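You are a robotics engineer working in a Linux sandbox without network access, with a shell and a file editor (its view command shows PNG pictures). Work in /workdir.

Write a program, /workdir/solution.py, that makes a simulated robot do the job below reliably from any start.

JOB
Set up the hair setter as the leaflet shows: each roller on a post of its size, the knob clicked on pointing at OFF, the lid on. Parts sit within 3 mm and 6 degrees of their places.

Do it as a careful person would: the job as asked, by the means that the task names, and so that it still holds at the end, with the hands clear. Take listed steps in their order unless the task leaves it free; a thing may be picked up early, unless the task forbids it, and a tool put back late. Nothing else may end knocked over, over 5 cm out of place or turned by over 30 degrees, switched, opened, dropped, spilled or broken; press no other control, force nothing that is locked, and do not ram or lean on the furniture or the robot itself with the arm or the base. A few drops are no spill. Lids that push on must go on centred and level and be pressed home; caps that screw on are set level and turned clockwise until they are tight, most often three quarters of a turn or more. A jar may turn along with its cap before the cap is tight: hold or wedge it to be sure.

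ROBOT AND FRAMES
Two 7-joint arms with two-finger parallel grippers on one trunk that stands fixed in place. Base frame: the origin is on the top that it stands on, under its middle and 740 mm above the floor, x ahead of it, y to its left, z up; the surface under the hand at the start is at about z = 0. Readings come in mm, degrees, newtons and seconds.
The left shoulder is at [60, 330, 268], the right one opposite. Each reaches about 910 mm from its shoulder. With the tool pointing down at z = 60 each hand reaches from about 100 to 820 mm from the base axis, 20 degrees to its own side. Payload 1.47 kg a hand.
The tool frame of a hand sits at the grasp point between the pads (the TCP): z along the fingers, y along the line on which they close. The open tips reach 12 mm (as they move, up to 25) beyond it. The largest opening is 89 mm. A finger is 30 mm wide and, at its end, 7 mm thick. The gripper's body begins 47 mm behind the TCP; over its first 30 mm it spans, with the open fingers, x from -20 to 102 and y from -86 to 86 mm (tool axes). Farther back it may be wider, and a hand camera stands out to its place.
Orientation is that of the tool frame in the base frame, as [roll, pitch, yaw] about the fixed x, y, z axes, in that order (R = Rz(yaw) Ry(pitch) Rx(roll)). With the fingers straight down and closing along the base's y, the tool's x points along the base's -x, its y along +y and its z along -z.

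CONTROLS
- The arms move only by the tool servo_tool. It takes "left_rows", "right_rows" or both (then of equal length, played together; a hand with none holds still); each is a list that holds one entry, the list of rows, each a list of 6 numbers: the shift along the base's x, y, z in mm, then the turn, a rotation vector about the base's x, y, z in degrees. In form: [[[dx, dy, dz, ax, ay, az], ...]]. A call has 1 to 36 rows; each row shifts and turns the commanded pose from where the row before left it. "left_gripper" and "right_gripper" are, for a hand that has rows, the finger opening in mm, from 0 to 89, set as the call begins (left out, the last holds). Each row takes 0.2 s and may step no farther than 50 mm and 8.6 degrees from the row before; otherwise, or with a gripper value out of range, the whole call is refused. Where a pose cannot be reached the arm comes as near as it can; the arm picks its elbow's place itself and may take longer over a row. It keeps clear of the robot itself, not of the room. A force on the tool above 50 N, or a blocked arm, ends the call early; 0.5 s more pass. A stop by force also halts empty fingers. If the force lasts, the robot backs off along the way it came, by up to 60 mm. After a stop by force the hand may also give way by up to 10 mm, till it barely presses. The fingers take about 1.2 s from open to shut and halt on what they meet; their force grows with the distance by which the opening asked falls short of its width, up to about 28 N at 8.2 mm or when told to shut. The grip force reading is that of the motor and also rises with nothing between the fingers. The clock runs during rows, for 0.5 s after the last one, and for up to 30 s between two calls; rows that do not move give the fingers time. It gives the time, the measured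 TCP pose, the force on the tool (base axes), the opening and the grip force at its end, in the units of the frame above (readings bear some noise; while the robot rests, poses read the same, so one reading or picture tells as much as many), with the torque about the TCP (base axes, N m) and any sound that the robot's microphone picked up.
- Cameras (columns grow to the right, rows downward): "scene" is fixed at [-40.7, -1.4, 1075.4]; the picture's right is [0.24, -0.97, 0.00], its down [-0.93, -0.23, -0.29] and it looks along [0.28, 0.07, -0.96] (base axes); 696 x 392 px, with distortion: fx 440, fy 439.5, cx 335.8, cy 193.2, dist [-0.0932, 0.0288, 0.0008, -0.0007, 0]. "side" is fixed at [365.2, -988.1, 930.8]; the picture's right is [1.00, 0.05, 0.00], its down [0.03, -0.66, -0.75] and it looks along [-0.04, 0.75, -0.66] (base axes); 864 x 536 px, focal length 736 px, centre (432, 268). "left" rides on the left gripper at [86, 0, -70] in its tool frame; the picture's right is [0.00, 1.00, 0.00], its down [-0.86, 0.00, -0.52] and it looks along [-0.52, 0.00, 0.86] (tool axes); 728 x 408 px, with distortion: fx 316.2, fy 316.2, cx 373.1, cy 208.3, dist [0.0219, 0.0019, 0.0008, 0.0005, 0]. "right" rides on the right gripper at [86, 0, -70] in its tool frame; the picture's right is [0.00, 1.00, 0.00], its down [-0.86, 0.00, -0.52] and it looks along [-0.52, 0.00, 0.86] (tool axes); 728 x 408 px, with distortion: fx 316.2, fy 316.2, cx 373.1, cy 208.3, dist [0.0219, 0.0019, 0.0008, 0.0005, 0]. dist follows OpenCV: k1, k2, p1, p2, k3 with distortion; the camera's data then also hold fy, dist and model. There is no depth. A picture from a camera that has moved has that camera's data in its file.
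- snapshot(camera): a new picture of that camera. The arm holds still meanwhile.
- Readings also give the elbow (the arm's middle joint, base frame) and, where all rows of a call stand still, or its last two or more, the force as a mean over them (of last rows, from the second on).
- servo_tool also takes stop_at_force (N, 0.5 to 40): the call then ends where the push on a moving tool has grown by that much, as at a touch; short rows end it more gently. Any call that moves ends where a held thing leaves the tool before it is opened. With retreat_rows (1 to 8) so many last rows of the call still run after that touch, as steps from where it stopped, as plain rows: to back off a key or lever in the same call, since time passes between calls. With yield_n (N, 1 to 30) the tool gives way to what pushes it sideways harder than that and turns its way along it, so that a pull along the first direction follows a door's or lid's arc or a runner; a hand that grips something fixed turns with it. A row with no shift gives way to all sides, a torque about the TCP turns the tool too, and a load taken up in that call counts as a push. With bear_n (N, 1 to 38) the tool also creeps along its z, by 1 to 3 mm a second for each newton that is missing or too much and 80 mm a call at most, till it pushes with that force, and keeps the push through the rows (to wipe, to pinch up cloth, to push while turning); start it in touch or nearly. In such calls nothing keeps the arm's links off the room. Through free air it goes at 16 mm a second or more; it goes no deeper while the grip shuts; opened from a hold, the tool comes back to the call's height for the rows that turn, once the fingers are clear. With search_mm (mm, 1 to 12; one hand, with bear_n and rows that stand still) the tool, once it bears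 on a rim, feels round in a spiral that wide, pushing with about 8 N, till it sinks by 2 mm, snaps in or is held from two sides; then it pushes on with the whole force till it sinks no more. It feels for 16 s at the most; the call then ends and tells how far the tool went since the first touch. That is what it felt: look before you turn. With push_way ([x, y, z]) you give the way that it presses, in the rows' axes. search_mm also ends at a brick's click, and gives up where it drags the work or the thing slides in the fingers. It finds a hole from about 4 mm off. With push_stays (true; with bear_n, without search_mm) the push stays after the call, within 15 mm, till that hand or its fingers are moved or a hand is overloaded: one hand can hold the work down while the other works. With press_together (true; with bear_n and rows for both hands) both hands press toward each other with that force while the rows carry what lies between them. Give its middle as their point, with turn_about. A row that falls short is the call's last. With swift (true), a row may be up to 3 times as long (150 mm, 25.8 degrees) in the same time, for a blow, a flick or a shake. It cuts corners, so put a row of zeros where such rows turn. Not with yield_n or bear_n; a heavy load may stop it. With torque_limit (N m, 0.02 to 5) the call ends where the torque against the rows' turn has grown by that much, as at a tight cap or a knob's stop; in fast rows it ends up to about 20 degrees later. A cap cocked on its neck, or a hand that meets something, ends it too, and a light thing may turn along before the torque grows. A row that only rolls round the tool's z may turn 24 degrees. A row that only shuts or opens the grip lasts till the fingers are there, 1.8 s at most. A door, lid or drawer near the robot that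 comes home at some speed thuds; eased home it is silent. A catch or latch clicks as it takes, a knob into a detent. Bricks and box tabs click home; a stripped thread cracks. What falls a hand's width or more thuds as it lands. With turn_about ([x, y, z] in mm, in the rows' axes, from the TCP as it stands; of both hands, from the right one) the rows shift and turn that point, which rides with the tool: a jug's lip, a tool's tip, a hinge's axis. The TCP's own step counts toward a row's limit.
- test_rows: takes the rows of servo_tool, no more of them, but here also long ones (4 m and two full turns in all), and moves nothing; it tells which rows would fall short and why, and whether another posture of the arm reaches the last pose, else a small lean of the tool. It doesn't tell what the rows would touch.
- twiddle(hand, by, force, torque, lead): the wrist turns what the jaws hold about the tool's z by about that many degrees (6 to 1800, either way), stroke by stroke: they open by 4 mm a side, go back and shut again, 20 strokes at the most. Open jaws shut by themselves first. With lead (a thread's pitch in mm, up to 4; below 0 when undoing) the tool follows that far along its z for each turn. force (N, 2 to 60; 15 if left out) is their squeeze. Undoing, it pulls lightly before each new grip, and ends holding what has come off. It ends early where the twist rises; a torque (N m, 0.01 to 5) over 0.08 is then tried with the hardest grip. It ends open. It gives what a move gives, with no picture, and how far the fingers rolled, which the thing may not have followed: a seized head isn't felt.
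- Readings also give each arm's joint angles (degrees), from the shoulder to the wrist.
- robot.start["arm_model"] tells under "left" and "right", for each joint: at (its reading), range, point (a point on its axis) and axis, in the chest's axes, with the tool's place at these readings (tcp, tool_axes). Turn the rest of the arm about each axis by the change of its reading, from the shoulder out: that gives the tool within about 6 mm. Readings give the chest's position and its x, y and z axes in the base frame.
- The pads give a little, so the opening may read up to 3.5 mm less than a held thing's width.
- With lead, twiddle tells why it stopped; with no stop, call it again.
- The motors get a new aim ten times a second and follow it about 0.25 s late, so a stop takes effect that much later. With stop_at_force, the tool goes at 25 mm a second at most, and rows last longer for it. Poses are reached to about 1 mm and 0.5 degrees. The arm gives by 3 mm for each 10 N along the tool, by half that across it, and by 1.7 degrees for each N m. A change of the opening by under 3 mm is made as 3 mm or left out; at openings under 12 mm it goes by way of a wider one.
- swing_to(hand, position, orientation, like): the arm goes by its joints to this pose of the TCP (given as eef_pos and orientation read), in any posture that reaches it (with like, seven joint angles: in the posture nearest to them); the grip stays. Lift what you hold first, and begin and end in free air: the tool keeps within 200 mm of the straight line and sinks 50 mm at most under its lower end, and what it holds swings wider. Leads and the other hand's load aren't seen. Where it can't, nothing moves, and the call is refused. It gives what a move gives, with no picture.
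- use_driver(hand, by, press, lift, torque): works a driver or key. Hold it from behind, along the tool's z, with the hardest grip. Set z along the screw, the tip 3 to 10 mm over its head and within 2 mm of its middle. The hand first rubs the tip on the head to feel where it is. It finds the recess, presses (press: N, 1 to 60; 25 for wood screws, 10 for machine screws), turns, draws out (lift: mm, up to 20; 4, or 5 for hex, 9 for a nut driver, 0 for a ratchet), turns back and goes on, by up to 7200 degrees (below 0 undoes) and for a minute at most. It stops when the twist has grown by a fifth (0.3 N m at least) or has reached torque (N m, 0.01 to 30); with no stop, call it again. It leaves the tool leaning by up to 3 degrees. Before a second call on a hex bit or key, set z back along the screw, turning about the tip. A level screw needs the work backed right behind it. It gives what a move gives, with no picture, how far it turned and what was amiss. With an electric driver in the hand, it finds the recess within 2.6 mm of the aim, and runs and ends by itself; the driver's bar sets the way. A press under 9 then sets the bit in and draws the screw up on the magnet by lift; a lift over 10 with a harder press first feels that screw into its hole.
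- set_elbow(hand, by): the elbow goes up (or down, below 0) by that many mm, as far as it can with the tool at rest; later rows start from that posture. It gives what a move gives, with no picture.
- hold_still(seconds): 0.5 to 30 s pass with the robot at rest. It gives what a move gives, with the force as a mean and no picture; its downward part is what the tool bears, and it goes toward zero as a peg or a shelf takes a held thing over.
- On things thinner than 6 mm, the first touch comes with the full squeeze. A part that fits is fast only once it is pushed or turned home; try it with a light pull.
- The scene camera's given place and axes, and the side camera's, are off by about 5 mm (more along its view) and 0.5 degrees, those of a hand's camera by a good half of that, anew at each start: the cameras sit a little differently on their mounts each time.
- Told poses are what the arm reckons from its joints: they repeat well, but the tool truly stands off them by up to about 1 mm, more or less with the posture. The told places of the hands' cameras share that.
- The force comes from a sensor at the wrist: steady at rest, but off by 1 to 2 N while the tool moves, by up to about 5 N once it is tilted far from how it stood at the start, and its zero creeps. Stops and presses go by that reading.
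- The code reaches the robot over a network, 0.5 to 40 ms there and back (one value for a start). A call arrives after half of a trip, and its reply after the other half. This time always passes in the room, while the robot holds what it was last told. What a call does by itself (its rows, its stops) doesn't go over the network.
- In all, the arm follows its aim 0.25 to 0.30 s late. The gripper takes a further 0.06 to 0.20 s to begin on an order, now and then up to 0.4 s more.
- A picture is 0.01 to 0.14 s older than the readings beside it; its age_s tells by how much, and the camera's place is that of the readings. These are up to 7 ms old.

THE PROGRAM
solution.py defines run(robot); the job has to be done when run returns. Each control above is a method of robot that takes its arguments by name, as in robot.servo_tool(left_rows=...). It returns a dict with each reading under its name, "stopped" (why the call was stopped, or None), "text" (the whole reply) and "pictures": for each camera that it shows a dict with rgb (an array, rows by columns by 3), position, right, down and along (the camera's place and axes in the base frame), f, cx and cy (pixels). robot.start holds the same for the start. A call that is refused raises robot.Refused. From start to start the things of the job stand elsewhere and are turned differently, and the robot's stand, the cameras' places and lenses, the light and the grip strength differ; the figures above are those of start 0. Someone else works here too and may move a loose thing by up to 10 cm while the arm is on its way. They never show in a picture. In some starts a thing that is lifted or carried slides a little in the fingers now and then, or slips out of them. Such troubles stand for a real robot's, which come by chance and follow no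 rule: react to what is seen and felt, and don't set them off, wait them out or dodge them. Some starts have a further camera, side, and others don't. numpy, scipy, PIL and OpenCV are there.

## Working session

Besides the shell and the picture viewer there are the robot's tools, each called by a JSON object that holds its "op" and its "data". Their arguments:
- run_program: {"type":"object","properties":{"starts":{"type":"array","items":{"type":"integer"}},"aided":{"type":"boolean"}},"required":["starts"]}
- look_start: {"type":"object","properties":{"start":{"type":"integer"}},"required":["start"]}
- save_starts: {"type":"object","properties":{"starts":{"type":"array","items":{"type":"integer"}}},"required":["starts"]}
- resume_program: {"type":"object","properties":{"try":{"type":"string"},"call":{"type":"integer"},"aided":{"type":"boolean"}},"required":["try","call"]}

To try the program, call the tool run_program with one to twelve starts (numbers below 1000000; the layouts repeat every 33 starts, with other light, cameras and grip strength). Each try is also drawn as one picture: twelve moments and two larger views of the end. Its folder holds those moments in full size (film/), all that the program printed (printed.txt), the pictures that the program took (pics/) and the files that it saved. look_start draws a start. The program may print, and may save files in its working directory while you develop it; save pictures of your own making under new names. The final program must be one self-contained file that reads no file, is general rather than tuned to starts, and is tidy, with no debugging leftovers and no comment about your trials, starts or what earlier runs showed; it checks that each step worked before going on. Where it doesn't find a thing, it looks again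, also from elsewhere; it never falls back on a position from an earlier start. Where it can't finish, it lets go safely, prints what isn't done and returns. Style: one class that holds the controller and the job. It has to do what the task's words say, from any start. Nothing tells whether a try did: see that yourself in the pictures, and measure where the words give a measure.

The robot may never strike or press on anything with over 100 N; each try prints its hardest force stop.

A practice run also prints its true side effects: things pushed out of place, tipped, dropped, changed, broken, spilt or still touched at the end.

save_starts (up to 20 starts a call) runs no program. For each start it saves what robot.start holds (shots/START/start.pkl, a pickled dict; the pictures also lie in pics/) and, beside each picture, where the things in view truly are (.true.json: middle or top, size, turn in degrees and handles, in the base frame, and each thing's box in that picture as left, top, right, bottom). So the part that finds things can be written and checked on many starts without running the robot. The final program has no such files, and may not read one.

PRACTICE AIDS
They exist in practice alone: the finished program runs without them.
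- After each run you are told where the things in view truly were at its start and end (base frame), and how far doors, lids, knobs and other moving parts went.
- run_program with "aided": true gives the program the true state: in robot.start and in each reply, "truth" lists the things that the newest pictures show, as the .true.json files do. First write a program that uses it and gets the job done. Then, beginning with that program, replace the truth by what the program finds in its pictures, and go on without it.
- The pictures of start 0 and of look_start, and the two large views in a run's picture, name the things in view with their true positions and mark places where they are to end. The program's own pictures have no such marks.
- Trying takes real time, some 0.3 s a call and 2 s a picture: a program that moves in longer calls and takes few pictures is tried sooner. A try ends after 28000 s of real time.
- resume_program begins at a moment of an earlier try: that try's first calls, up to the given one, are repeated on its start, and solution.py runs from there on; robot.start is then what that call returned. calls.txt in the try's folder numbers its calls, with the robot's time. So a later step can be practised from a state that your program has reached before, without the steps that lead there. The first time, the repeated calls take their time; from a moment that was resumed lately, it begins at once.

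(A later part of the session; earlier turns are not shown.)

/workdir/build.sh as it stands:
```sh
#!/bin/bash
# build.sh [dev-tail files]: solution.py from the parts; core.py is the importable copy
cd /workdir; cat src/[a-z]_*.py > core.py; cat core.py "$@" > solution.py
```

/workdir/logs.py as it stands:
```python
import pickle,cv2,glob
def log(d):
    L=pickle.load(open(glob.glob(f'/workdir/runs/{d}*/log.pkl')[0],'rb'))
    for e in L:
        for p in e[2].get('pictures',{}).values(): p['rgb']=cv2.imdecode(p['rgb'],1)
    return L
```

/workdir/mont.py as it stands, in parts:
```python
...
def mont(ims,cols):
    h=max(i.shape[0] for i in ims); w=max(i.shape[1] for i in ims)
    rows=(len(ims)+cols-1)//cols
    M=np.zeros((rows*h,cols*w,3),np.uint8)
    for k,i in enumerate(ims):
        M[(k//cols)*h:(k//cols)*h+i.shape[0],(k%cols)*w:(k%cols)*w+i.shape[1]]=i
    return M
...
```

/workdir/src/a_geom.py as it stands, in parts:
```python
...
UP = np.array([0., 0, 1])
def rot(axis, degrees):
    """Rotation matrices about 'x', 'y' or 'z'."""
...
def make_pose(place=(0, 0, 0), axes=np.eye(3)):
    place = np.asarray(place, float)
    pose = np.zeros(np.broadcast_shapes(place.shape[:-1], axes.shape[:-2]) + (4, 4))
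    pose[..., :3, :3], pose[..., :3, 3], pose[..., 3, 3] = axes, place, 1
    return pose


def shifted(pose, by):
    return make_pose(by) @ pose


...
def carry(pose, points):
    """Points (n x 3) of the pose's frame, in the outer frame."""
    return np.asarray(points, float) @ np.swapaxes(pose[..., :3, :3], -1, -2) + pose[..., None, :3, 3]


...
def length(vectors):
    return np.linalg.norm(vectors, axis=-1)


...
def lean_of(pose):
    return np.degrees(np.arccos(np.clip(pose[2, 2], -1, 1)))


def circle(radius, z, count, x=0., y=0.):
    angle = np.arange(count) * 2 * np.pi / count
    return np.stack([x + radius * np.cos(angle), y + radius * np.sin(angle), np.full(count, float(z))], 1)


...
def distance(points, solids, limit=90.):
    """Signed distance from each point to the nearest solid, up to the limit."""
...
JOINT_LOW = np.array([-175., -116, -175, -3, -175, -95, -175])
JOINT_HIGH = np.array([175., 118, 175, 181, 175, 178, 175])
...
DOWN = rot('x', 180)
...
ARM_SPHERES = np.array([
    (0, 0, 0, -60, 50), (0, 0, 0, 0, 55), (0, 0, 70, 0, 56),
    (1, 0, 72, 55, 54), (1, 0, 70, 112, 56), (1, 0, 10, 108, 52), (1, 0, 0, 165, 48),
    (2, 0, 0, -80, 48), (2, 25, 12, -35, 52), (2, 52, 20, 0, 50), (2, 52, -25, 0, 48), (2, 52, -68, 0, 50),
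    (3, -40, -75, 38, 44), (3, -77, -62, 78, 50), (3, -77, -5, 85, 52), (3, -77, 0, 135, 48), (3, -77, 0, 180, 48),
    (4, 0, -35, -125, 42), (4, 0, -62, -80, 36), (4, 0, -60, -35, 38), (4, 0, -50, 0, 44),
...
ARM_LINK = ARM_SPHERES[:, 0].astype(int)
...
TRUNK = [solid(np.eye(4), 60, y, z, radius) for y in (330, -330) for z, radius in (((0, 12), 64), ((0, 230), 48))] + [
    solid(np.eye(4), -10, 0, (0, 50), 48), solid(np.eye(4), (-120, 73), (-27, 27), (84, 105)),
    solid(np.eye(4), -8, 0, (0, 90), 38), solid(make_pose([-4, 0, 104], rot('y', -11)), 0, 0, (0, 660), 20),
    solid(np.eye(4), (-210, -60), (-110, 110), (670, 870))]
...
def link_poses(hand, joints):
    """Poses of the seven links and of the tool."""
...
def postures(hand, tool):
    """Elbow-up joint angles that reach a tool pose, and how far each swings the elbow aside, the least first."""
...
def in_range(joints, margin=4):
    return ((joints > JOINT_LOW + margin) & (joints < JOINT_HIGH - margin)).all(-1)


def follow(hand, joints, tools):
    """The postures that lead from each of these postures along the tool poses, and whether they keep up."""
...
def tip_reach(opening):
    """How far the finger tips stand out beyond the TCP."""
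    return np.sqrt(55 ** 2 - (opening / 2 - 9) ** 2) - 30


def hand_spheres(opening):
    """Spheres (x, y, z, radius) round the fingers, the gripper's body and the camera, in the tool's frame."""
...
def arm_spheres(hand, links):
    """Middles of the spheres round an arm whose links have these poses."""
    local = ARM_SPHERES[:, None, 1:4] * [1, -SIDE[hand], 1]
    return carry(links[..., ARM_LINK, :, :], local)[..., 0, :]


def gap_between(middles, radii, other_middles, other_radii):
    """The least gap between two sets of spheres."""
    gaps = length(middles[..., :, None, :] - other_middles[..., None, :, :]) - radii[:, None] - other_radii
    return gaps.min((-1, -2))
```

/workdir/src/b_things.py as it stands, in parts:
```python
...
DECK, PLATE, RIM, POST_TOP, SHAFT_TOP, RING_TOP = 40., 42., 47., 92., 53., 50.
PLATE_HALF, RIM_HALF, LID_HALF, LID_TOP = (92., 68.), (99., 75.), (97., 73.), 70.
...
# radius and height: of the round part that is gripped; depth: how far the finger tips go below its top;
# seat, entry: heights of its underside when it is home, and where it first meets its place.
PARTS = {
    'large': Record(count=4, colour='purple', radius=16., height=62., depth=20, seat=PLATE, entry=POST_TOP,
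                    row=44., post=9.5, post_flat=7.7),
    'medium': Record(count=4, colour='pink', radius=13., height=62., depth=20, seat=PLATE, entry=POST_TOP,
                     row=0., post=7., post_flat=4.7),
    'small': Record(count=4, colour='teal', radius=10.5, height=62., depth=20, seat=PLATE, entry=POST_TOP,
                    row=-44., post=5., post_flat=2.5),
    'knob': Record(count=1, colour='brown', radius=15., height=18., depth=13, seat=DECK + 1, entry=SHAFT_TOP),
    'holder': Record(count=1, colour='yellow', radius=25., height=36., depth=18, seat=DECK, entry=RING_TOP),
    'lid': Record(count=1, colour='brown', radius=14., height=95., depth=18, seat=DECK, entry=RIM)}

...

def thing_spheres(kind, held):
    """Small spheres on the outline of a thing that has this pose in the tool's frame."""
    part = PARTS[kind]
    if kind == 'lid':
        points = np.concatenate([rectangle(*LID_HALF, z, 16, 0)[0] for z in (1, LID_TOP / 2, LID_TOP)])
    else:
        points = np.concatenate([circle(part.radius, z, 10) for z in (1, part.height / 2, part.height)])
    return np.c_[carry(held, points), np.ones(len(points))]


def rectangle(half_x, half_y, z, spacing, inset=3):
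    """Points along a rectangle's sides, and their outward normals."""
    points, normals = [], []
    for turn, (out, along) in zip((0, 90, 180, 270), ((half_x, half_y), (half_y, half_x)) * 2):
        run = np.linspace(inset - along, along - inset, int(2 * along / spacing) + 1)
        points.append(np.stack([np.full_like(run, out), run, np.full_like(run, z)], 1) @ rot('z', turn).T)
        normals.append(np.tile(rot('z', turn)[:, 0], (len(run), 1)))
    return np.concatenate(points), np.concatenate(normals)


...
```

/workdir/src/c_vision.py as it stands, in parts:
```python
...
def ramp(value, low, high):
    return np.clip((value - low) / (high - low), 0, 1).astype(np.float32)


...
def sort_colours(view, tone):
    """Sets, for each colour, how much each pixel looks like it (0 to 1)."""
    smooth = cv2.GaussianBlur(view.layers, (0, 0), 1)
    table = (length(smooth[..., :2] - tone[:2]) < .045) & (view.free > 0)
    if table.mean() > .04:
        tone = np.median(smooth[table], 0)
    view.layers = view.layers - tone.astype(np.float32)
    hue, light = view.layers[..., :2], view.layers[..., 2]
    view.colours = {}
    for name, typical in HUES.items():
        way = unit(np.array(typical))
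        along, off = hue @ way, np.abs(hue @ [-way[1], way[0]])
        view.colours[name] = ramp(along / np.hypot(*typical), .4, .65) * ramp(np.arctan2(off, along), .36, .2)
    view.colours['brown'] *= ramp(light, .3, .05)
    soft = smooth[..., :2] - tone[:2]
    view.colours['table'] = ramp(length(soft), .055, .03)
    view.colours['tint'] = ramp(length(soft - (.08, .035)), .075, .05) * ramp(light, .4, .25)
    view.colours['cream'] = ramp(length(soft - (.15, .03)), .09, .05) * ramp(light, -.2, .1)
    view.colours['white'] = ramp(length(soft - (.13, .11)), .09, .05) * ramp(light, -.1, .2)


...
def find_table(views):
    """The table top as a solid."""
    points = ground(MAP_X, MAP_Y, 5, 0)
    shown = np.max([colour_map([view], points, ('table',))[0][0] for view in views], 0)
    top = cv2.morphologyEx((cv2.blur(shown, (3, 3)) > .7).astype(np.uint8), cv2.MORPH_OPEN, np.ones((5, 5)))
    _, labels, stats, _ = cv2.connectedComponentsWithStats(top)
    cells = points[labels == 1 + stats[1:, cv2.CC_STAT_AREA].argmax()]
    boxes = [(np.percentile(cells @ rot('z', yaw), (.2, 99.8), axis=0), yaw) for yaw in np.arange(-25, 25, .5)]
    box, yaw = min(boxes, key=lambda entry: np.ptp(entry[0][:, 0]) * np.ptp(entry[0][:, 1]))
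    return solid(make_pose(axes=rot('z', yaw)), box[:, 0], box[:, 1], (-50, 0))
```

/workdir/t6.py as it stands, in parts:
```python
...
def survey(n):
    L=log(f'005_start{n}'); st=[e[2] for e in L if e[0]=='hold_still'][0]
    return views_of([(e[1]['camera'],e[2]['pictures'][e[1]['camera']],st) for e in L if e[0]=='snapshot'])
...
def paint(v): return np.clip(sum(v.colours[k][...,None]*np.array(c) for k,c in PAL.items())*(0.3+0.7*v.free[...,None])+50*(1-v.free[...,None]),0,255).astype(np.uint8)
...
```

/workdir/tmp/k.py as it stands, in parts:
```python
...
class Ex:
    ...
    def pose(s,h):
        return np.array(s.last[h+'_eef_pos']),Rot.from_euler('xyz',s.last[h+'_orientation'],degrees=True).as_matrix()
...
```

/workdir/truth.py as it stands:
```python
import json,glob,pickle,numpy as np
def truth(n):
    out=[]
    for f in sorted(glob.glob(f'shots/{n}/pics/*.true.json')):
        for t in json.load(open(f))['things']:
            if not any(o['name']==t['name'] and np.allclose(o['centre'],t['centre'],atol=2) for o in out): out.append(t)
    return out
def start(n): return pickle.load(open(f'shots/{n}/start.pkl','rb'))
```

View /workdir/tmp/a.png

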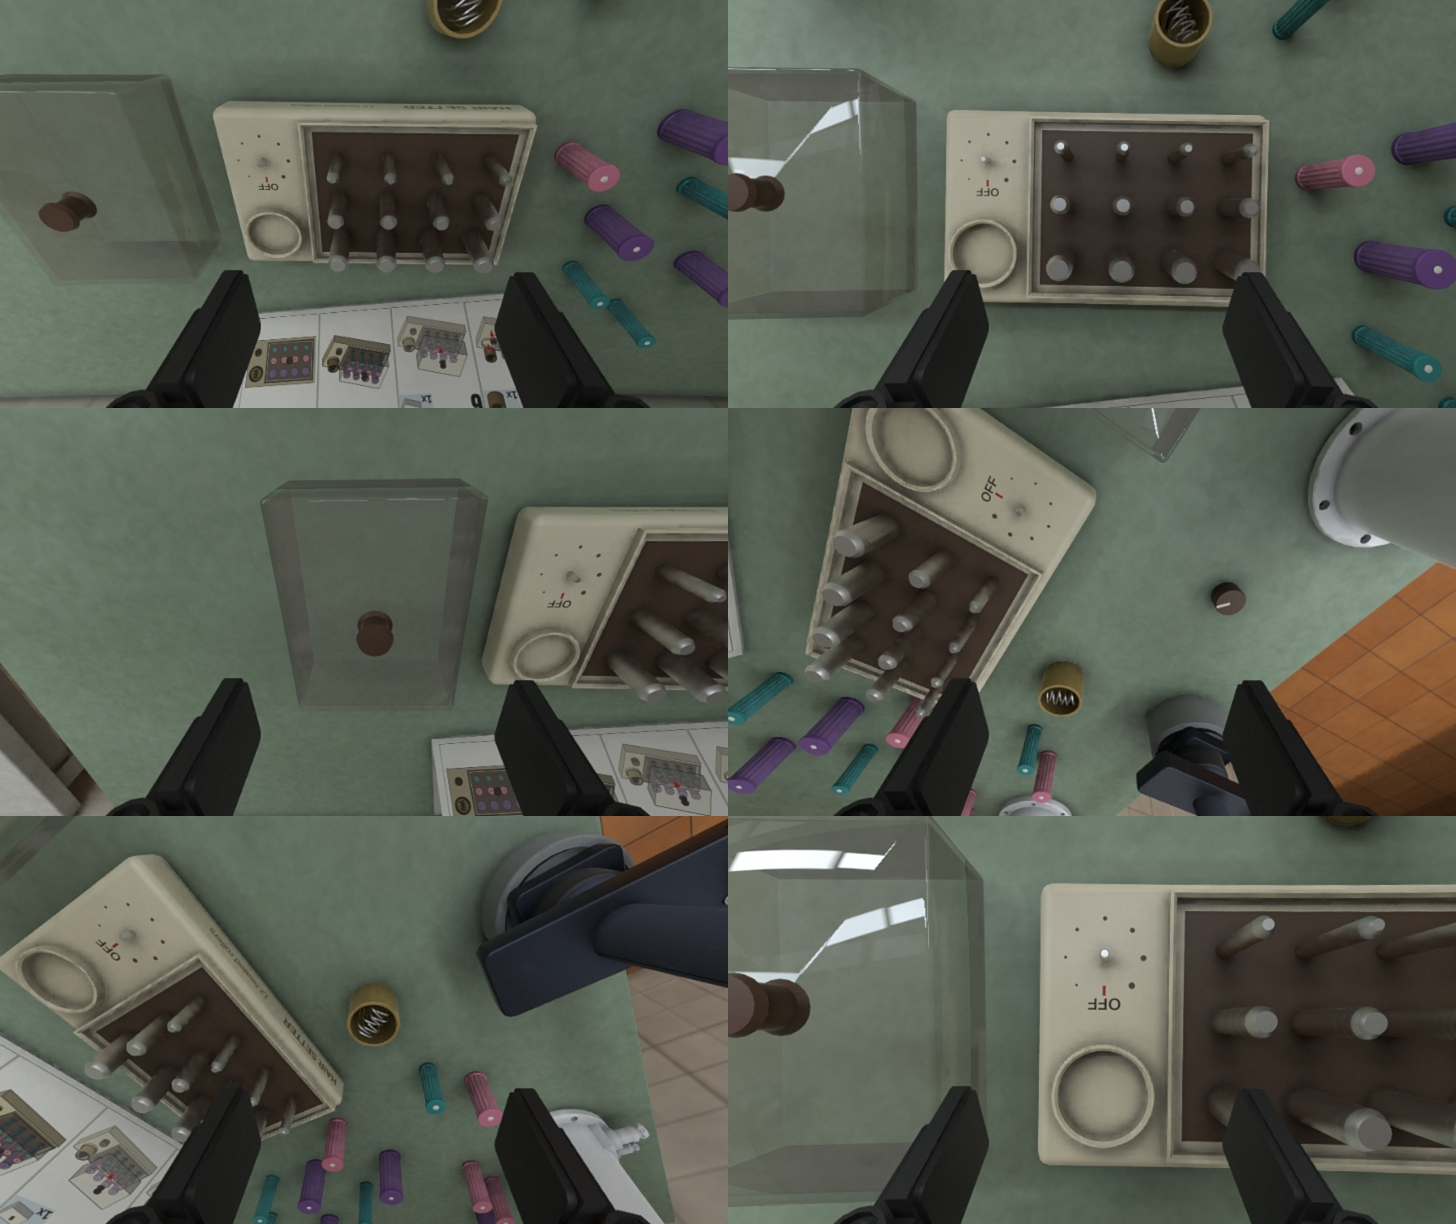

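View /workdir/start0/pics/000_side.png

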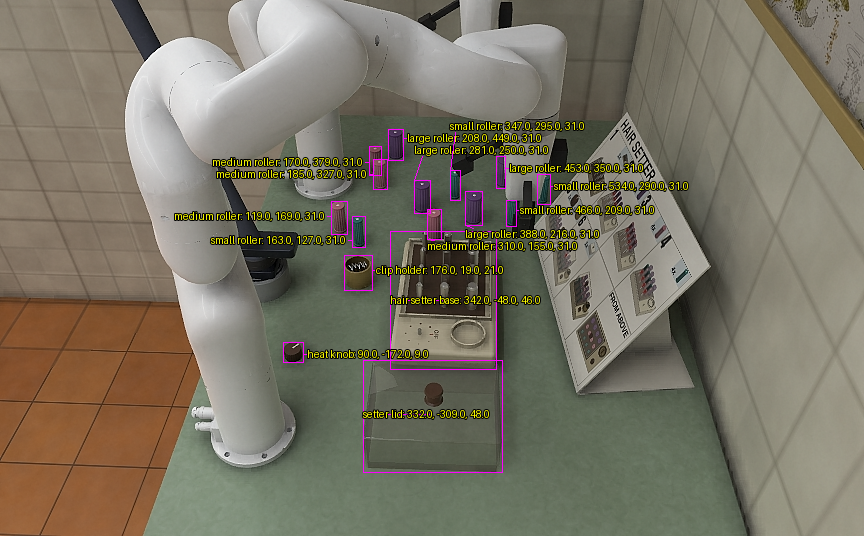

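```bash
cd /workdir && python - <<'E'
import re
s=open('src/b_things.py').read()
s=s.replace("""# seat, entry: heights of its underside when it is home, and where it first meets its place.""","""# seat, entry: heights of its underside when it is home, and where it first meets its place;
# period: the turn after which it looks the same (a roller does after any).""")
s=s.replace("row=44., post","period=1, row=44., post").replace("row=0., post","period=1, row=0., post").replace("row=-44., post","period=1, row=-44., post")
s=s.replace("entry=SHAFT_TOP)","entry=SHAFT_TOP,\n                   period=360)").replace("entry=RING_TOP)","entry=RING_TOP, period=180)").replace("entry=RIM)","entry=RIM, period=180)")
open('src/b_things.py','w').write(s)
E
cat > src/e_plan.py <<'E'
# ---------------------------------------------------------------- planning

YAWS = np.arange(0, 360, 15)
TILTS = (0, 15, -15, 30, -30, 45, -45, 60, -60)
PAD = 8.
CARRY_HEIGHT = 138.
PARKED = np.array([0., -40, 0, 65, 0, 100, 0])
HAND_BODY = hand_spheres(0)[-15:]


def body_spheres(hand, links):
    """Middles and radii of the spheres round an arm and its gripper's body."""
    middles = np.concatenate([arm_spheres(hand, links), carry(links[..., 7, :, :], HAND_BODY[:, :3])], -2)
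    return middles, np.r_[ARM_SPHERES[:, 4], HAND_BODY[:, 3]]


def sphere_gaps(tools, spheres, solids):
    """How far spheres that ride on the tool keep from the solids."""
    return (distance(carry(tools, spheres[:, :3]), solids) - spheres[:, 3]).min(-1)


def arm_gaps(space, links):
    """How far the arm keeps from the robot itself, and from all else."""
    middles, radii = body_spheres(space.hand, links)
    link = np.r_[ARM_LINK, np.full(len(HAND_BODY), 7)]

    def some(first, last):
        chosen = (link >= first) & (link <= last)
        return middles[..., chosen, :], radii[chosen]

    def gap(solids, first, last):
        at, size = some(first, last)
        return (distance(at, solids, 130) - size).min(-1)
    own = np.min([gap(TRUNK, 2, 7), gap_between(*some(2, 7), *space.other_arm),
                  gap_between(*some(4, 7), *some(0, 1)), gap_between(*some(7, 7), *some(2, 3))], 0)
    return own, gap(space.solids, 1, 5)


def grips(thing, tilt):
    """Tool poses in the thing's frame that hold its round part, one for each of the yaws."""
    part = PARTS[thing.kind]
    pad = make_pose([0, 0, part.height - part.depth + PAD], DOWN @ rot('y', tilt))
    grip = pad @ make_pose([0, 0, PAD - tip_reach(2 * part.radius)])
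    corners = carry(pad, [[15, 0, PAD], [-15, 0, PAD]])
    grip = shifted(grip, UP * max(0, 4 - corners[:, 2].min()))
    if lean_of(thing.pose) > 50:
        way = np.sign(tilt)
        grip = shifted(grip, [-way * max(0, (way * corners[:, 0]).max() + 2.5 - part.radius), 0, 0])
    return make_pose(axes=rot('z', YAWS)) @ grip


def way_out(goals, height, slanted):
    """Tool poses that lead from goals up to a height, at first straight up or back along the fingers."""
    back = -goals[..., :3, 2] if slanted else UP
    corner = shifted(goals, 60 * back)
    rise = np.maximum(height - corner[..., 2, 3], 10)[..., None] * UP
    return np.stack([shifted(goals, far * back) for far in (0, 10, 20, 35, 60)]
                    + [shifted(corner, share * rise) for share in (.3, .6, 1)], -3)


def approaches(space, paths, spheres, load):
    """For each path the best posture at its upper end and a cost, or None where arm, hand or load won't pass."""
    gaps = sphere_gaps(paths, spheres, space.solids + TRUNK)
    load_gaps = sphere_gaps(paths[:, 1:], load, space.loose + TRUNK).min(-1)
    trunk_gaps = sphere_gaps(paths, spheres, TRUNK)
    passable = (gaps.min(-1) > .5) & (gaps[:, -1] > 20) & (load_gaps > 3) & (trunk_gaps[:, -1] > 30)
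    costs = (3 * np.maximum(9 - gaps.min(-1), 0) + np.maximum(10 - load_gaps, 0)
             + np.maximum(30 - trunk_gaps.min(-1), 0)
             + np.maximum(25 - sphere_gaps(paths, HAND_BODY, space.solids).min(-1), 0))
    found = [(k, *entry) for k in np.flatnonzero(passable) for entry in zip(*postures(space.hand, paths[k, 0]))]
    best = [None] * len(paths)
    if not found:
        return best
    index, joints, aside = map(np.array, zip(*found))
    trails, kept_up = follow(space.hand, joints, np.swapaxes(paths[index][:, (0, 3, 4, 6, 7)], 0, 1))
    own, other = arm_gaps(space, link_poses(space.hand, trails))
    passes = kept_up & (own.min(1) > 8) & (own[:, -1] > 25) & (other.min(1) > 18)
    strain = np.maximum(15 - np.minimum(trails - JOINT_LOW, JOINT_HIGH - trails).min((1, 2)), 0)
    total = (costs[index] + .2 * aside + strain + .5 * np.maximum(55 - trails[..., 3].min(1), 0)
             + .6 * np.maximum(45 - np.minimum(own, other).min(1), 0))
    for k in np.flatnonzero(passes):
        if best[index[k]] is None or total[k] < best[index[k]].cost:
            best[index[k]] = Record(path=paths[index[k]], joints=trails[k, -1], cost=total[k])
    return best


def visits(space, kind, frame, local_grips, play, may_slant):
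    """The best approach for each grip on a thing that has, or is to get, the frame's pose."""
    load = thing_spheres(kind, np.linalg.inv(local_grips[0]))
    spheres = hand_spheres(2 * PARTS[kind].radius + play)
    height = max(200, CARRY_HEIGHT + local_grips[0, 2, 3])
    if kind == 'lid':
        load = load[:1] * [0, 0, 0, 1]
    ways = [approaches(space, way_out(frame @ local_grips, height, slanted), spheres, load)
            for slanted in {False, may_slant}]
    return [min(filter(None, pair), key=lambda way: way.cost, default=None) for pair in zip(*ways)]


def swing_time(start, goal):
    return np.abs(goal - start).max(-1) / 45


def swing_is_clear(space, spheres, start, goal):
    links = link_poses(space.hand, np.linspace(start, goal, int(swing_time(start, goal) * 18) + 3))
    own, other = arm_gaps(space, links)
    tools = links[:, 7]
    own = np.min([own, sphere_gaps(tools, spheres, TRUNK),
                  gap_between(carry(tools, spheres[:, :3]), spheres[:, 3], *space.other_arm)], 0)
    other = np.minimum(other, sphere_gaps(tools, spheres, space.solids))
    return all(gaps.min() > min(wanted, gaps[0] - 2, max(gaps[-1] - 2, 10)) for gaps, wanted in ((own, 40), (other, 22)))


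def swing_legs(hand, start, goal):
    """Splits a swing into legs on which the tool neither strays nor sinks much."""
    tcp = link_poses(hand, np.linspace(start, goal, 15))[:, 7, :3, 3]
    if length(tcp - np.linspace(tcp[0], tcp[-1], 15)).max() < 150 and tcp[:, 2].min() > tcp[::14, 2].min() - 30:
        return [goal]
    return swing_legs(hand, start, (start + goal) / 2) + swing_legs(hand, (start + goal) / 2, goal)


def route(space, spheres, start, goal):
    """Postures to swing through, one after the other, or None."""
    if swing_is_clear(space, spheres, start, goal):
        return swing_legs(space.hand, start, goal)
    chance = np.random.default_rng(0)
    vias = start + chance.uniform(-.1, 1.1, (3000, 7)) * (goal - start) + chance.normal(0, 20, (3000, 7))
    links, ends = link_poses(space.hand, vias), link_poses(space.hand, [start, goal])
    sound = (in_range(vias) & (links[:, 7, 2, 2] < ends[:, 7, 2, 2].max() + .15) & (links[:, 7, 2, 3] > 200)
             & (links[:, 3, 2, 3] > np.minimum(links[:, 7, 2, 3] + 20, 520)) & (vias[:, 5] > 20) & (vias[:, 3] > 45))
    vias = vias[sound]
    for via in vias[np.argsort(length(vias - start) + length(goal - vias) - .3 * links[sound, 7, 2, 3])][:300:2]:
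        if swing_is_clear(space, spheres, start, via) and swing_is_clear(space, spheres, goal, via):
            return swing_legs(space.hand, start, via) + swing_legs(space.hand, via, goal)
    return None


E
sed -i '/^        middles = np.concatenate/d' src/e_plan.py; ./build.sh; python - <<'E'
from truth import *
for t in truth(0): print(t)
E
cat t5.py | head -50; ls tmp
```

```text
{'name': 'hair setter base', 'centre': [342.0, -48.0, 46.0], 'size': [285.0, 172.0, 92.0], 'yaw': -91.0, 'tilt': 0, 'foot_top_z': [0.0, 92.0], 'box': [-11, -7, 231, 148]}
{'name': 'large roller', 'centre': [388.0, 216.0, 31.0], 'size': [32.0, 32.0, 62.0], 'yaw': 47.0, 'tilt': 0, 'foot_top_z': [0.0, 62.0], 'box': [310, 88, 346, 132]}
{'name': 'large roller', 'centre': [453.0, 350.0, 31.0], 'size': [32.0, 32.0, 62.0], 'yaw': -33.0, 'tilt': 0, 'foot_top_z': [0.0, 62.0], 'box': [428, 144, 465, 189]}
{'name': 'large roller', 'centre': [281.0, 250.0, 31.0], 'size': [32.0, 32.0, 62.0], 'yaw': -7.0, 'tilt': 0, 'foot_top_z': [0.0, 62.0], 'box': [342, 0, 374, 11]}
{'name': 'large roller', 'centre': [208.0, 449.0, 31.0], 'size': [32.0, 32.0, 62.0], 'yaw': 123.0, 'tilt': 0, 'foot_top_z': [0.0, 62.0]}
{'name': 'medium roller', 'centre': [119.0, 169.0, 31.0], 'size': [26.0, 26.0, 62.0], 'yaw': 69.0, 'tilt': 0, 'foot_top_z': [0.0, 62.0]}
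{'name': 'medium roller', 'centre': [310.0, 155.0, 31.0], 'size': [26.0, 26.0, 62.0], 'yaw': 32.0, 'tilt': 0, 'foot_top_z': [0.0, 62.0], 'box': [233, 9, 281, 44]}
{'name': 'medium roller', 'centre': [185.0, 327.0, 31.0], 'size': [26.0, 26.0, 62.0], 'yaw': 110.0, 'tilt': 0, 'foot_top_z': [0.0, 62.0]}
{'name': 'medium roller', 'centre': [170.0, 379.0, 31.0], 'size': [26.0, 26.0, 62.0], 'yaw': -55.0, 'tilt': 0, 'foot_top_z': [0.0, 62.0]}
{'name': 'small roller', 'centre': [163.0, 127.0, 31.0], 'size': [21.0, 21.0, 62.0], 'yaw': -88.0, 'tilt': 0, 'foot_top_z': [0.0, 62.0]}
{'name': 'small roller', 'centre': [534.0, 290.0, 31.0], 'size': [21.0, 21.0, 62.0], 'yaw': -38.0, 'tilt': 0, 'foot_top_z': [0.0, 62.0], 'box': [384, 203, 403, 241]}
{'name': 'small roller', 'centre': [347.0, 295.0, 31.0], 'size': [21.0, 21.0, 62.0], 'yaw': 24.0, 'tilt': 0, 'foot_top_z': [0.0, 62.0], 'box': [392, 54, 418, 85]}
{'name': 'small roller', 'centre': [466.0, 209.0, 31.0], 'size': [21.0, 21.0, 62.0], 'yaw': -124.0, 'tilt': 0, 'foot_top_z': [0.0, 62.0], 'box': [316, 157, 339, 195]}
{'name': 'clip holder', 'centre': [176.0, 19.0, 21.0], 'size': [50.0, 50.0, 42.0], 'yaw': -65.0, 'tilt': 0, 'foot_top_z': [0.0, 42.0]}
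{'name': 'setter lid', 'centre': [332.0, -309.0, 48.0], 'size': [194.0, 146.0, 95.0], 'yaw': -179.0, 'tilt': 0, 'foot_top_z': [0.0, 95.0]}
{'name': 'heat knob', 'centre': [90.0, -172.0, 9.0], 'size': [30.0, 30.0, 18.0], 'yaw': -39.0, 'tilt': 0, 'foot_top_z': [0.0, 18.0]}
from cam0 import *
from truth import *
import collections
D=collections.defaultdict(list)
for n in range(40):
    s=start(n)
    for cam in ('left','right','scene'):
        c=Cam(s['pictures'][cam]); L=np.log(cv2.GaussianBlur(c.rgb.astype(np.float32),(0,0),0.7)+4)
        F=np.dstack([L[...,0]-L[...,1],L[...,2]-L[...,1],L.mean(2)])
        g=(F[...,0]+F[...,1]<-0.22)&(F[...,0]<-0.05)&(F[...,0]>-0.45)
        if g.mean()<0.05: print('little green',n,cam,g.mean()); continue
        ref=np.median(F[g],0); D['ref'].append(ref[None]); F=F-ref
        D['table'].append(F[g][::50])
        def samp(name,P):
            uv=np.round(c.proj(P)).astype(int); ok=(uv[:,0]>0)&(uv[:,1]>0)&(uv[:,0]<F.shape[1])&(uv[:,1]<(265 if cam!='scene' else F.shape[0]))
            if cam!='scene' or 'roller' not in name: D[name].append(F[uv[ok,1],uv[ok,0]])
        for t in json.load(open(f'shots/{n}/pics/000_{cam}.true.json'))['things']:
            o=np.r_[t['centre'][:2],0]; a=np.linspace(0,6.28,12); ring=np.c_[np.cos(a),np.sin(a),0*a]; r=t['size'][0]/2
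            tc=c.c-o; tc[2]=0; d=np.linalg.norm(tc); tc/=d
            y=np.radians(t['yaw']); R=np.array([[np.cos(y),np.sin(y),0],[-np.sin(y),np.cos(y),0],[0,0,1]])
            if 'roller' in t['name']:
                samp(t['name']+' top',o+ring*r*0.6+[0,0,62])
                if d>0.4*c.c[2]: samp(t['name']+' side',o+tc*r+np.outer(np.arange(15,50,4),[0,0,1]))
            elif 'knob' in t['name']: samp('knob',o+ring*7+[0,0,18])
            elif 'lid' in t['name']: samp('handle',o+ring*6+[0,0,95]); samp('lid',o+ring*45+[0,0,70])
            elif 'clip' in t['name']:
                if d>0.3*c.c[2]: samp('holder',o+tc*25+np.outer(np.arange(15,28,4),[0,0,1]))
            elif 'base' in t['name']:
                samp('plate',o+np.array([[x,y,42] for x in(-86,-40,6) for y in(-55,-22,22,55)])@R); samp('cream',o+np.array([[x,y,40] for x in(78,125) for y in(-70,0)])@R)
np.set_printoptions(precision=2,suppress=True,linewidth=200)
for k,v in D.items():
    v=np.vstack(v); print(k.ljust(20),len(v),*np.percentile(v,[1,15,50,85,99] if k in('ref','table') else [10,25,50,75,90],axis=0).T)
a.png
b.png
hull0.npy
hull1.npy
hull2.npy
hull3.npy
hull4.npy
hull5.npy
k.py
v.py
```

```bash
cd /workdir && python - <<'E'
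s=open('src/e_plan.py').read()
s=s.replace('''def approaches(space, paths, spheres, load):''','''def approaches(space, paths, spheres, outline):''')
s=s.replace('''    load_gaps = sphere_gaps(paths[:, 1:], load, space.loose + TRUNK).min(-1)
''','''    moved = outline + (paths[:, 1:] - paths[:, :1])[:, :, None, :3, 3]
    load_gaps = distance(moved, space.solids + TRUNK).min((1, 2))
''').replace("(load_gaps > 3)","(load_gaps > 0)")
s=s.replace('''    load = thing_spheres(kind, np.linalg.inv(local_grips[0]))
''','''    outline = carry(frame, thing_outline(kind))
''').replace('''    if kind == 'lid':
        load = load[:1] * [0, 0, 0, 1]
''','').replace("slanted), spheres, load)","slanted), spheres, outline)")
s+='''def plan_transfer(spaces, thing, targets, period):
    """The cheapest way for one hand to take the thing and put it at one of the targets, or None."""
    best = Record(cost=np.inf)
    for tilt, space in product(TILTS, spaces):
        toll = space.toll + abs(tilt) * (.6 + abs(tilt) / 75)
        if toll + 15 > best.cost:
            continue
        local = grips(thing, tilt)
        takes = visits(space, thing.kind, thing.pose, local, TAKE_PLAY, tilt != 0)
        for target in targets:
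            if toll + min([take.cost for take in takes if take], default=np.inf) + 12 >= best.cost:
                break
            puts = visits(space, thing.kind, target, local, PUT_PLAY, False)
            for (i, take), (j, put) in product(enumerate(takes), enumerate(puts)):
                if take and put and (YAWS[i] - YAWS[j]) % period == 0:
                    cost = (toll + take.cost + put.cost + 2 * swing_time(space.joints, take.joints)
                            + 3 * swing_time(take.joints, put.joints))
                    if cost < best.cost:
                        best = Record(cost=cost, hand=space.hand, take=take, put=put, target=target, grip=local[i],
                                      tilt=tilt)
    return best if best.cost < np.inf else None


'''
s=s.replace("PAD = 8.\n","PAD = 8.\nTAKE_PLAY, PUT_PLAY = 14, 6\n")
open('src/e_plan.py','w').write(s)
s=open('src/b_things.py').read()
a=s.index('def thing_spheres'); b=s.index('def rectangle')
s=s[:a]+'''def thing_outline(kind):
    part = PARTS[kind]
    if kind == 'lid':
        return np.concatenate([rectangle(*LID_HALF, z, 16, 0)[0] for z in (0, LID_TOP / 2, LID_TOP)])
    return np.concatenate([circle(part.radius, z, 10) for z in (0, part.height / 2, part.height)])


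'''+s[b:]
open('src/b_things.py','w').write(s)
E
./build.sh; cat > tmp/v.py <<'E'
import sys; sys.path.insert(0,'.')
from t6 import *
ims=[]
for n in (54,43):
  for v in survey(n)[:2]:
    ims+= [v.rgb[:,:,::-1], np.clip(np.dstack([v.layers[...,1]*700,0*v.free,v.layers[...,0]*700])+128,0,255).astype(np.uint8),paint(v)]
cv2.imwrite('tmp/a.png',cv2.resize(mont(ims,3),None,fx=0.7,fy=0.7,interpolation=cv2.INTER_AREA))
E
python tmp/v.py
```

```text
(no output)
```

View /workdir/tmp/a.png

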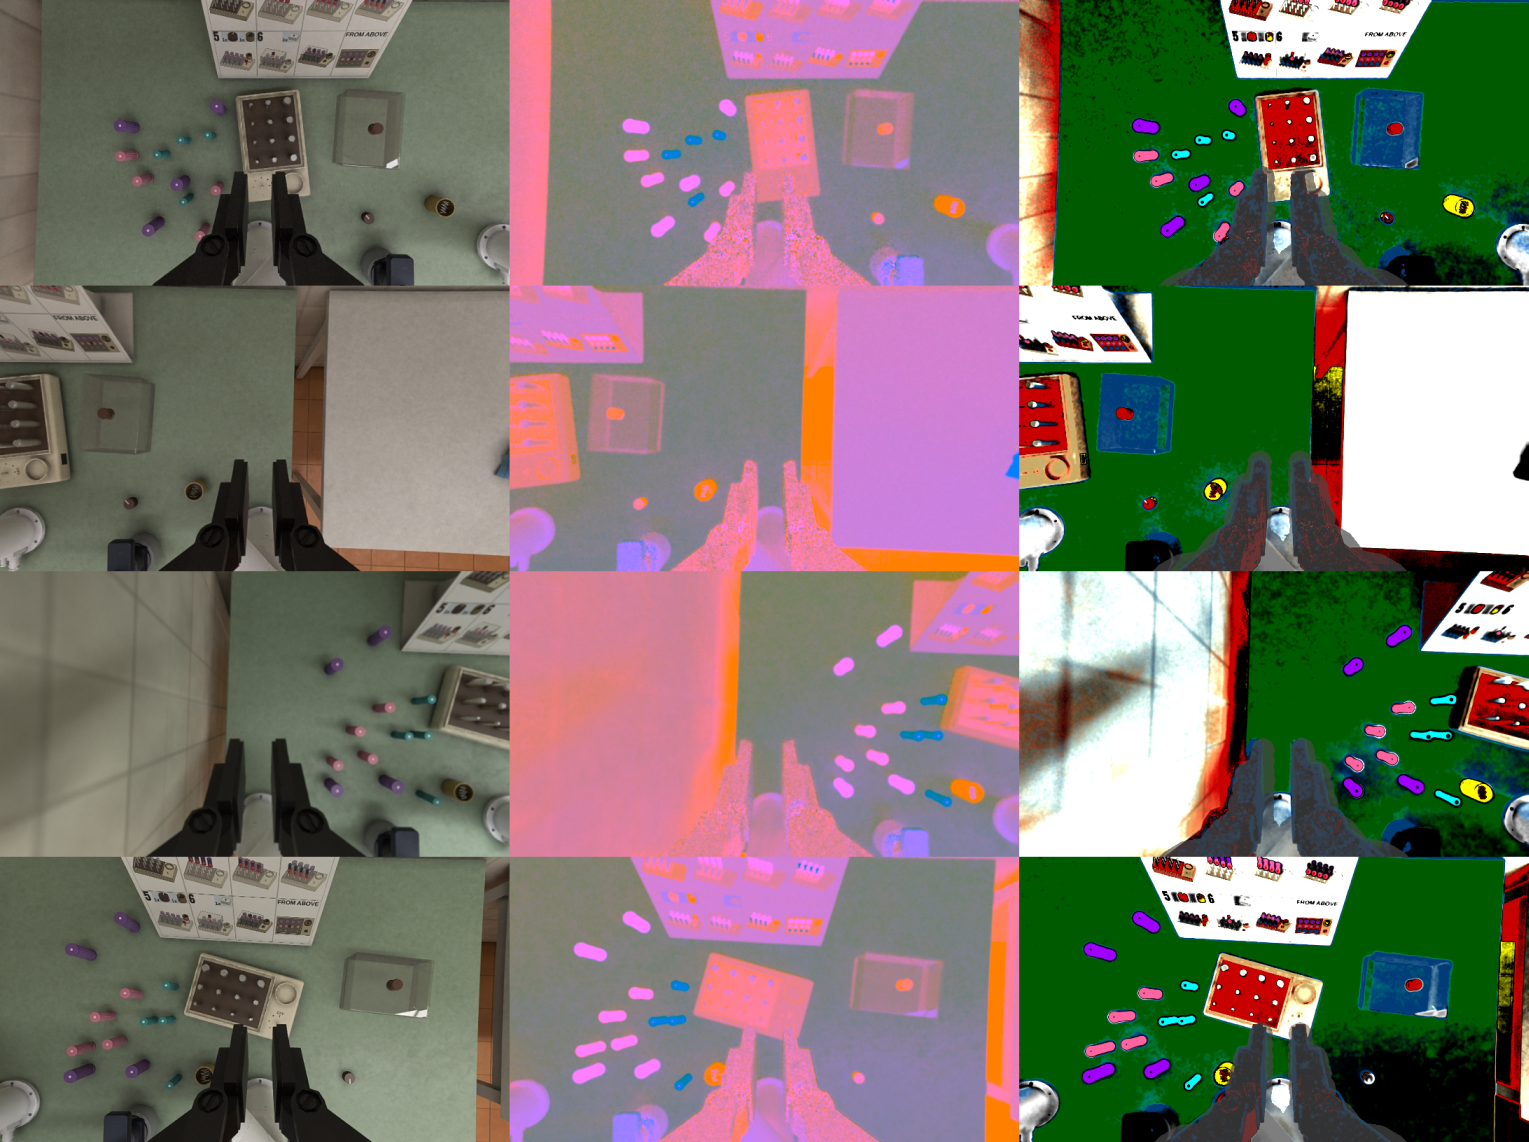

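```bash
cd /workdir && python - <<'E'
s=open('src/c_vision.py').read()
s=s.replace("view.colours['table'] = ramp(length(soft), .055, .03)","view.colours['table'] = ramp(length(soft), .15, .1) * ramp(soft[..., 0], .085, .05)")
s=s.replace("cells = points[labels == 1 + stats[1:, cv2.CC_STAT_AREA].argmax()]","cells = points[(labels > 0) & (stats[labels, cv2.CC_STAT_AREA] > 2000)]")
open('src/c_vision.py','w').write(s)
E
./build.sh; python t6.py; cat > tmp/v.py <<'E'
import sys; sys.path.insert(0,'.')
from cam0 import *; from mont import mont
g=lambda n:(255*np.clip(load(f'runs/003_start0/{n}.pkl').rgb[:,:,::-1]/190.,0,1)**0.8).astype(np.uint8)
a=g('base3')[50:360,300:680]; b=g('knob0')[0:310,20:400]; c=g('base4')[50:360,170:550]; d=g('base5')[30:340,170:550]
cv2.imwrite('tmp/a.png',cv2.resize(mont([a,b,c,d],2),None,fx=2,fy=2,interpolation=cv2.INTER_CUBIC))
import glob
for f in sorted(glob.glob('runs/003_start0/*.pkl')):
    p=pickle.load(open(f,'rb')).get('pictures',{})
    for k,v in p.items(): print(f[16:],k,np.round(v['position']),np.round(v['along'],2),end=' | ')
E
python tmp/v.py
```

```text
38 [-3.  7.] 1.0 0.71 leaf [565. 280.] -7.0 0.78 table [396. 257.] -6.0 [407. 675.  25.] 2.5
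39 [ 1. -1.] 1.0 0.65 leaf [470. -75.] 4.0 0.83 table [292. -73.] 3.5 [403. 679.  25.] 2.6
42 [-2.  1.] 1.0 0.61 leaf [470. 260.] 2.0 0.86 table [310. 282.] 1.5 [399. 674.  25.] 2.5
43 [ 2. -2.] 1.0 0.71 leaf [ 505. -265.] -2.0 0.88 table [ 342. -257.] -2.0 [401. 676.  25.] 2.6
53 [ 2. -2.] -0.0 0.69 leaf [515.  40.] 18.0 0.81 table [361.   9.] 6.5 [406. 671.  25.] 2.7
54 [-6. -1.] -1.0 0.65 leaf [520. 240.] 0.0 0.88 table [335. 265.] 0.0 [390. 675.  25.] 2.9
59 [-3. -4.] -1.0 0.65 leaf [520. -35.] -7.0 0.8 table [325.   8.] -6.5 [399. 678.  25.] 2.8
62 [3. 1.] 0.0 0.64 leaf [525.  35.] 4.0 0.9 table [352.  12.] -5.0 [399. 674.  25.] 2.5
base0.pkl right [189. -47. 318.] [ 0.51  0.   -0.86] | base1.pkl right [343. -48. 320.] [ 0. -0. -1.] | base2.pkl right [343.  -9. 261.] [ 0. -0. -1.] | base3.pkl right [ 342. -151.  229.] [ 0.  0. -1.] | base4.pkl right [ 218. -149.  196.] [ 0.52  0.   -0.86] | base5.pkl right [ 263. -230.  195.] [ 0.26  0.45 -0.86] | clip0.pkl right [  96. -114.  298.] [ 0.26  0.45 -0.85] | clip1.pkl right [178. -73. 195.] [-0.01  0.51 -0.86] | knob0.pkl right [ 274. -234.  297.] [-0.27  0.44 -0.86] | knob1.pkl right [ 272. -233.  296.] [-0.27  0.43 -0.86] | leaf1.pkl right [ 483. -131.  259.] [ 0.66  0.   -0.75] | leaf2.pkl right [482.  81. 259.] [ 0.66 -0.   -0.75] | leaf3.pkl right [518.  81. 337.] [ 0.72 -0.   -0.69] | leaf4.pkl right [ 519. -131.  335.] [ 0.72  0.   -0.69] | lid0.pkl right [ 199. -308.  283.] [ 0.52  0.   -0.86] | lid1.pkl right [ 334. -309.  320.] [-0. -0. -1.] | mid.pkl right [ 276. -235.  296.] [-0.26  0.46 -0.85] | 
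```

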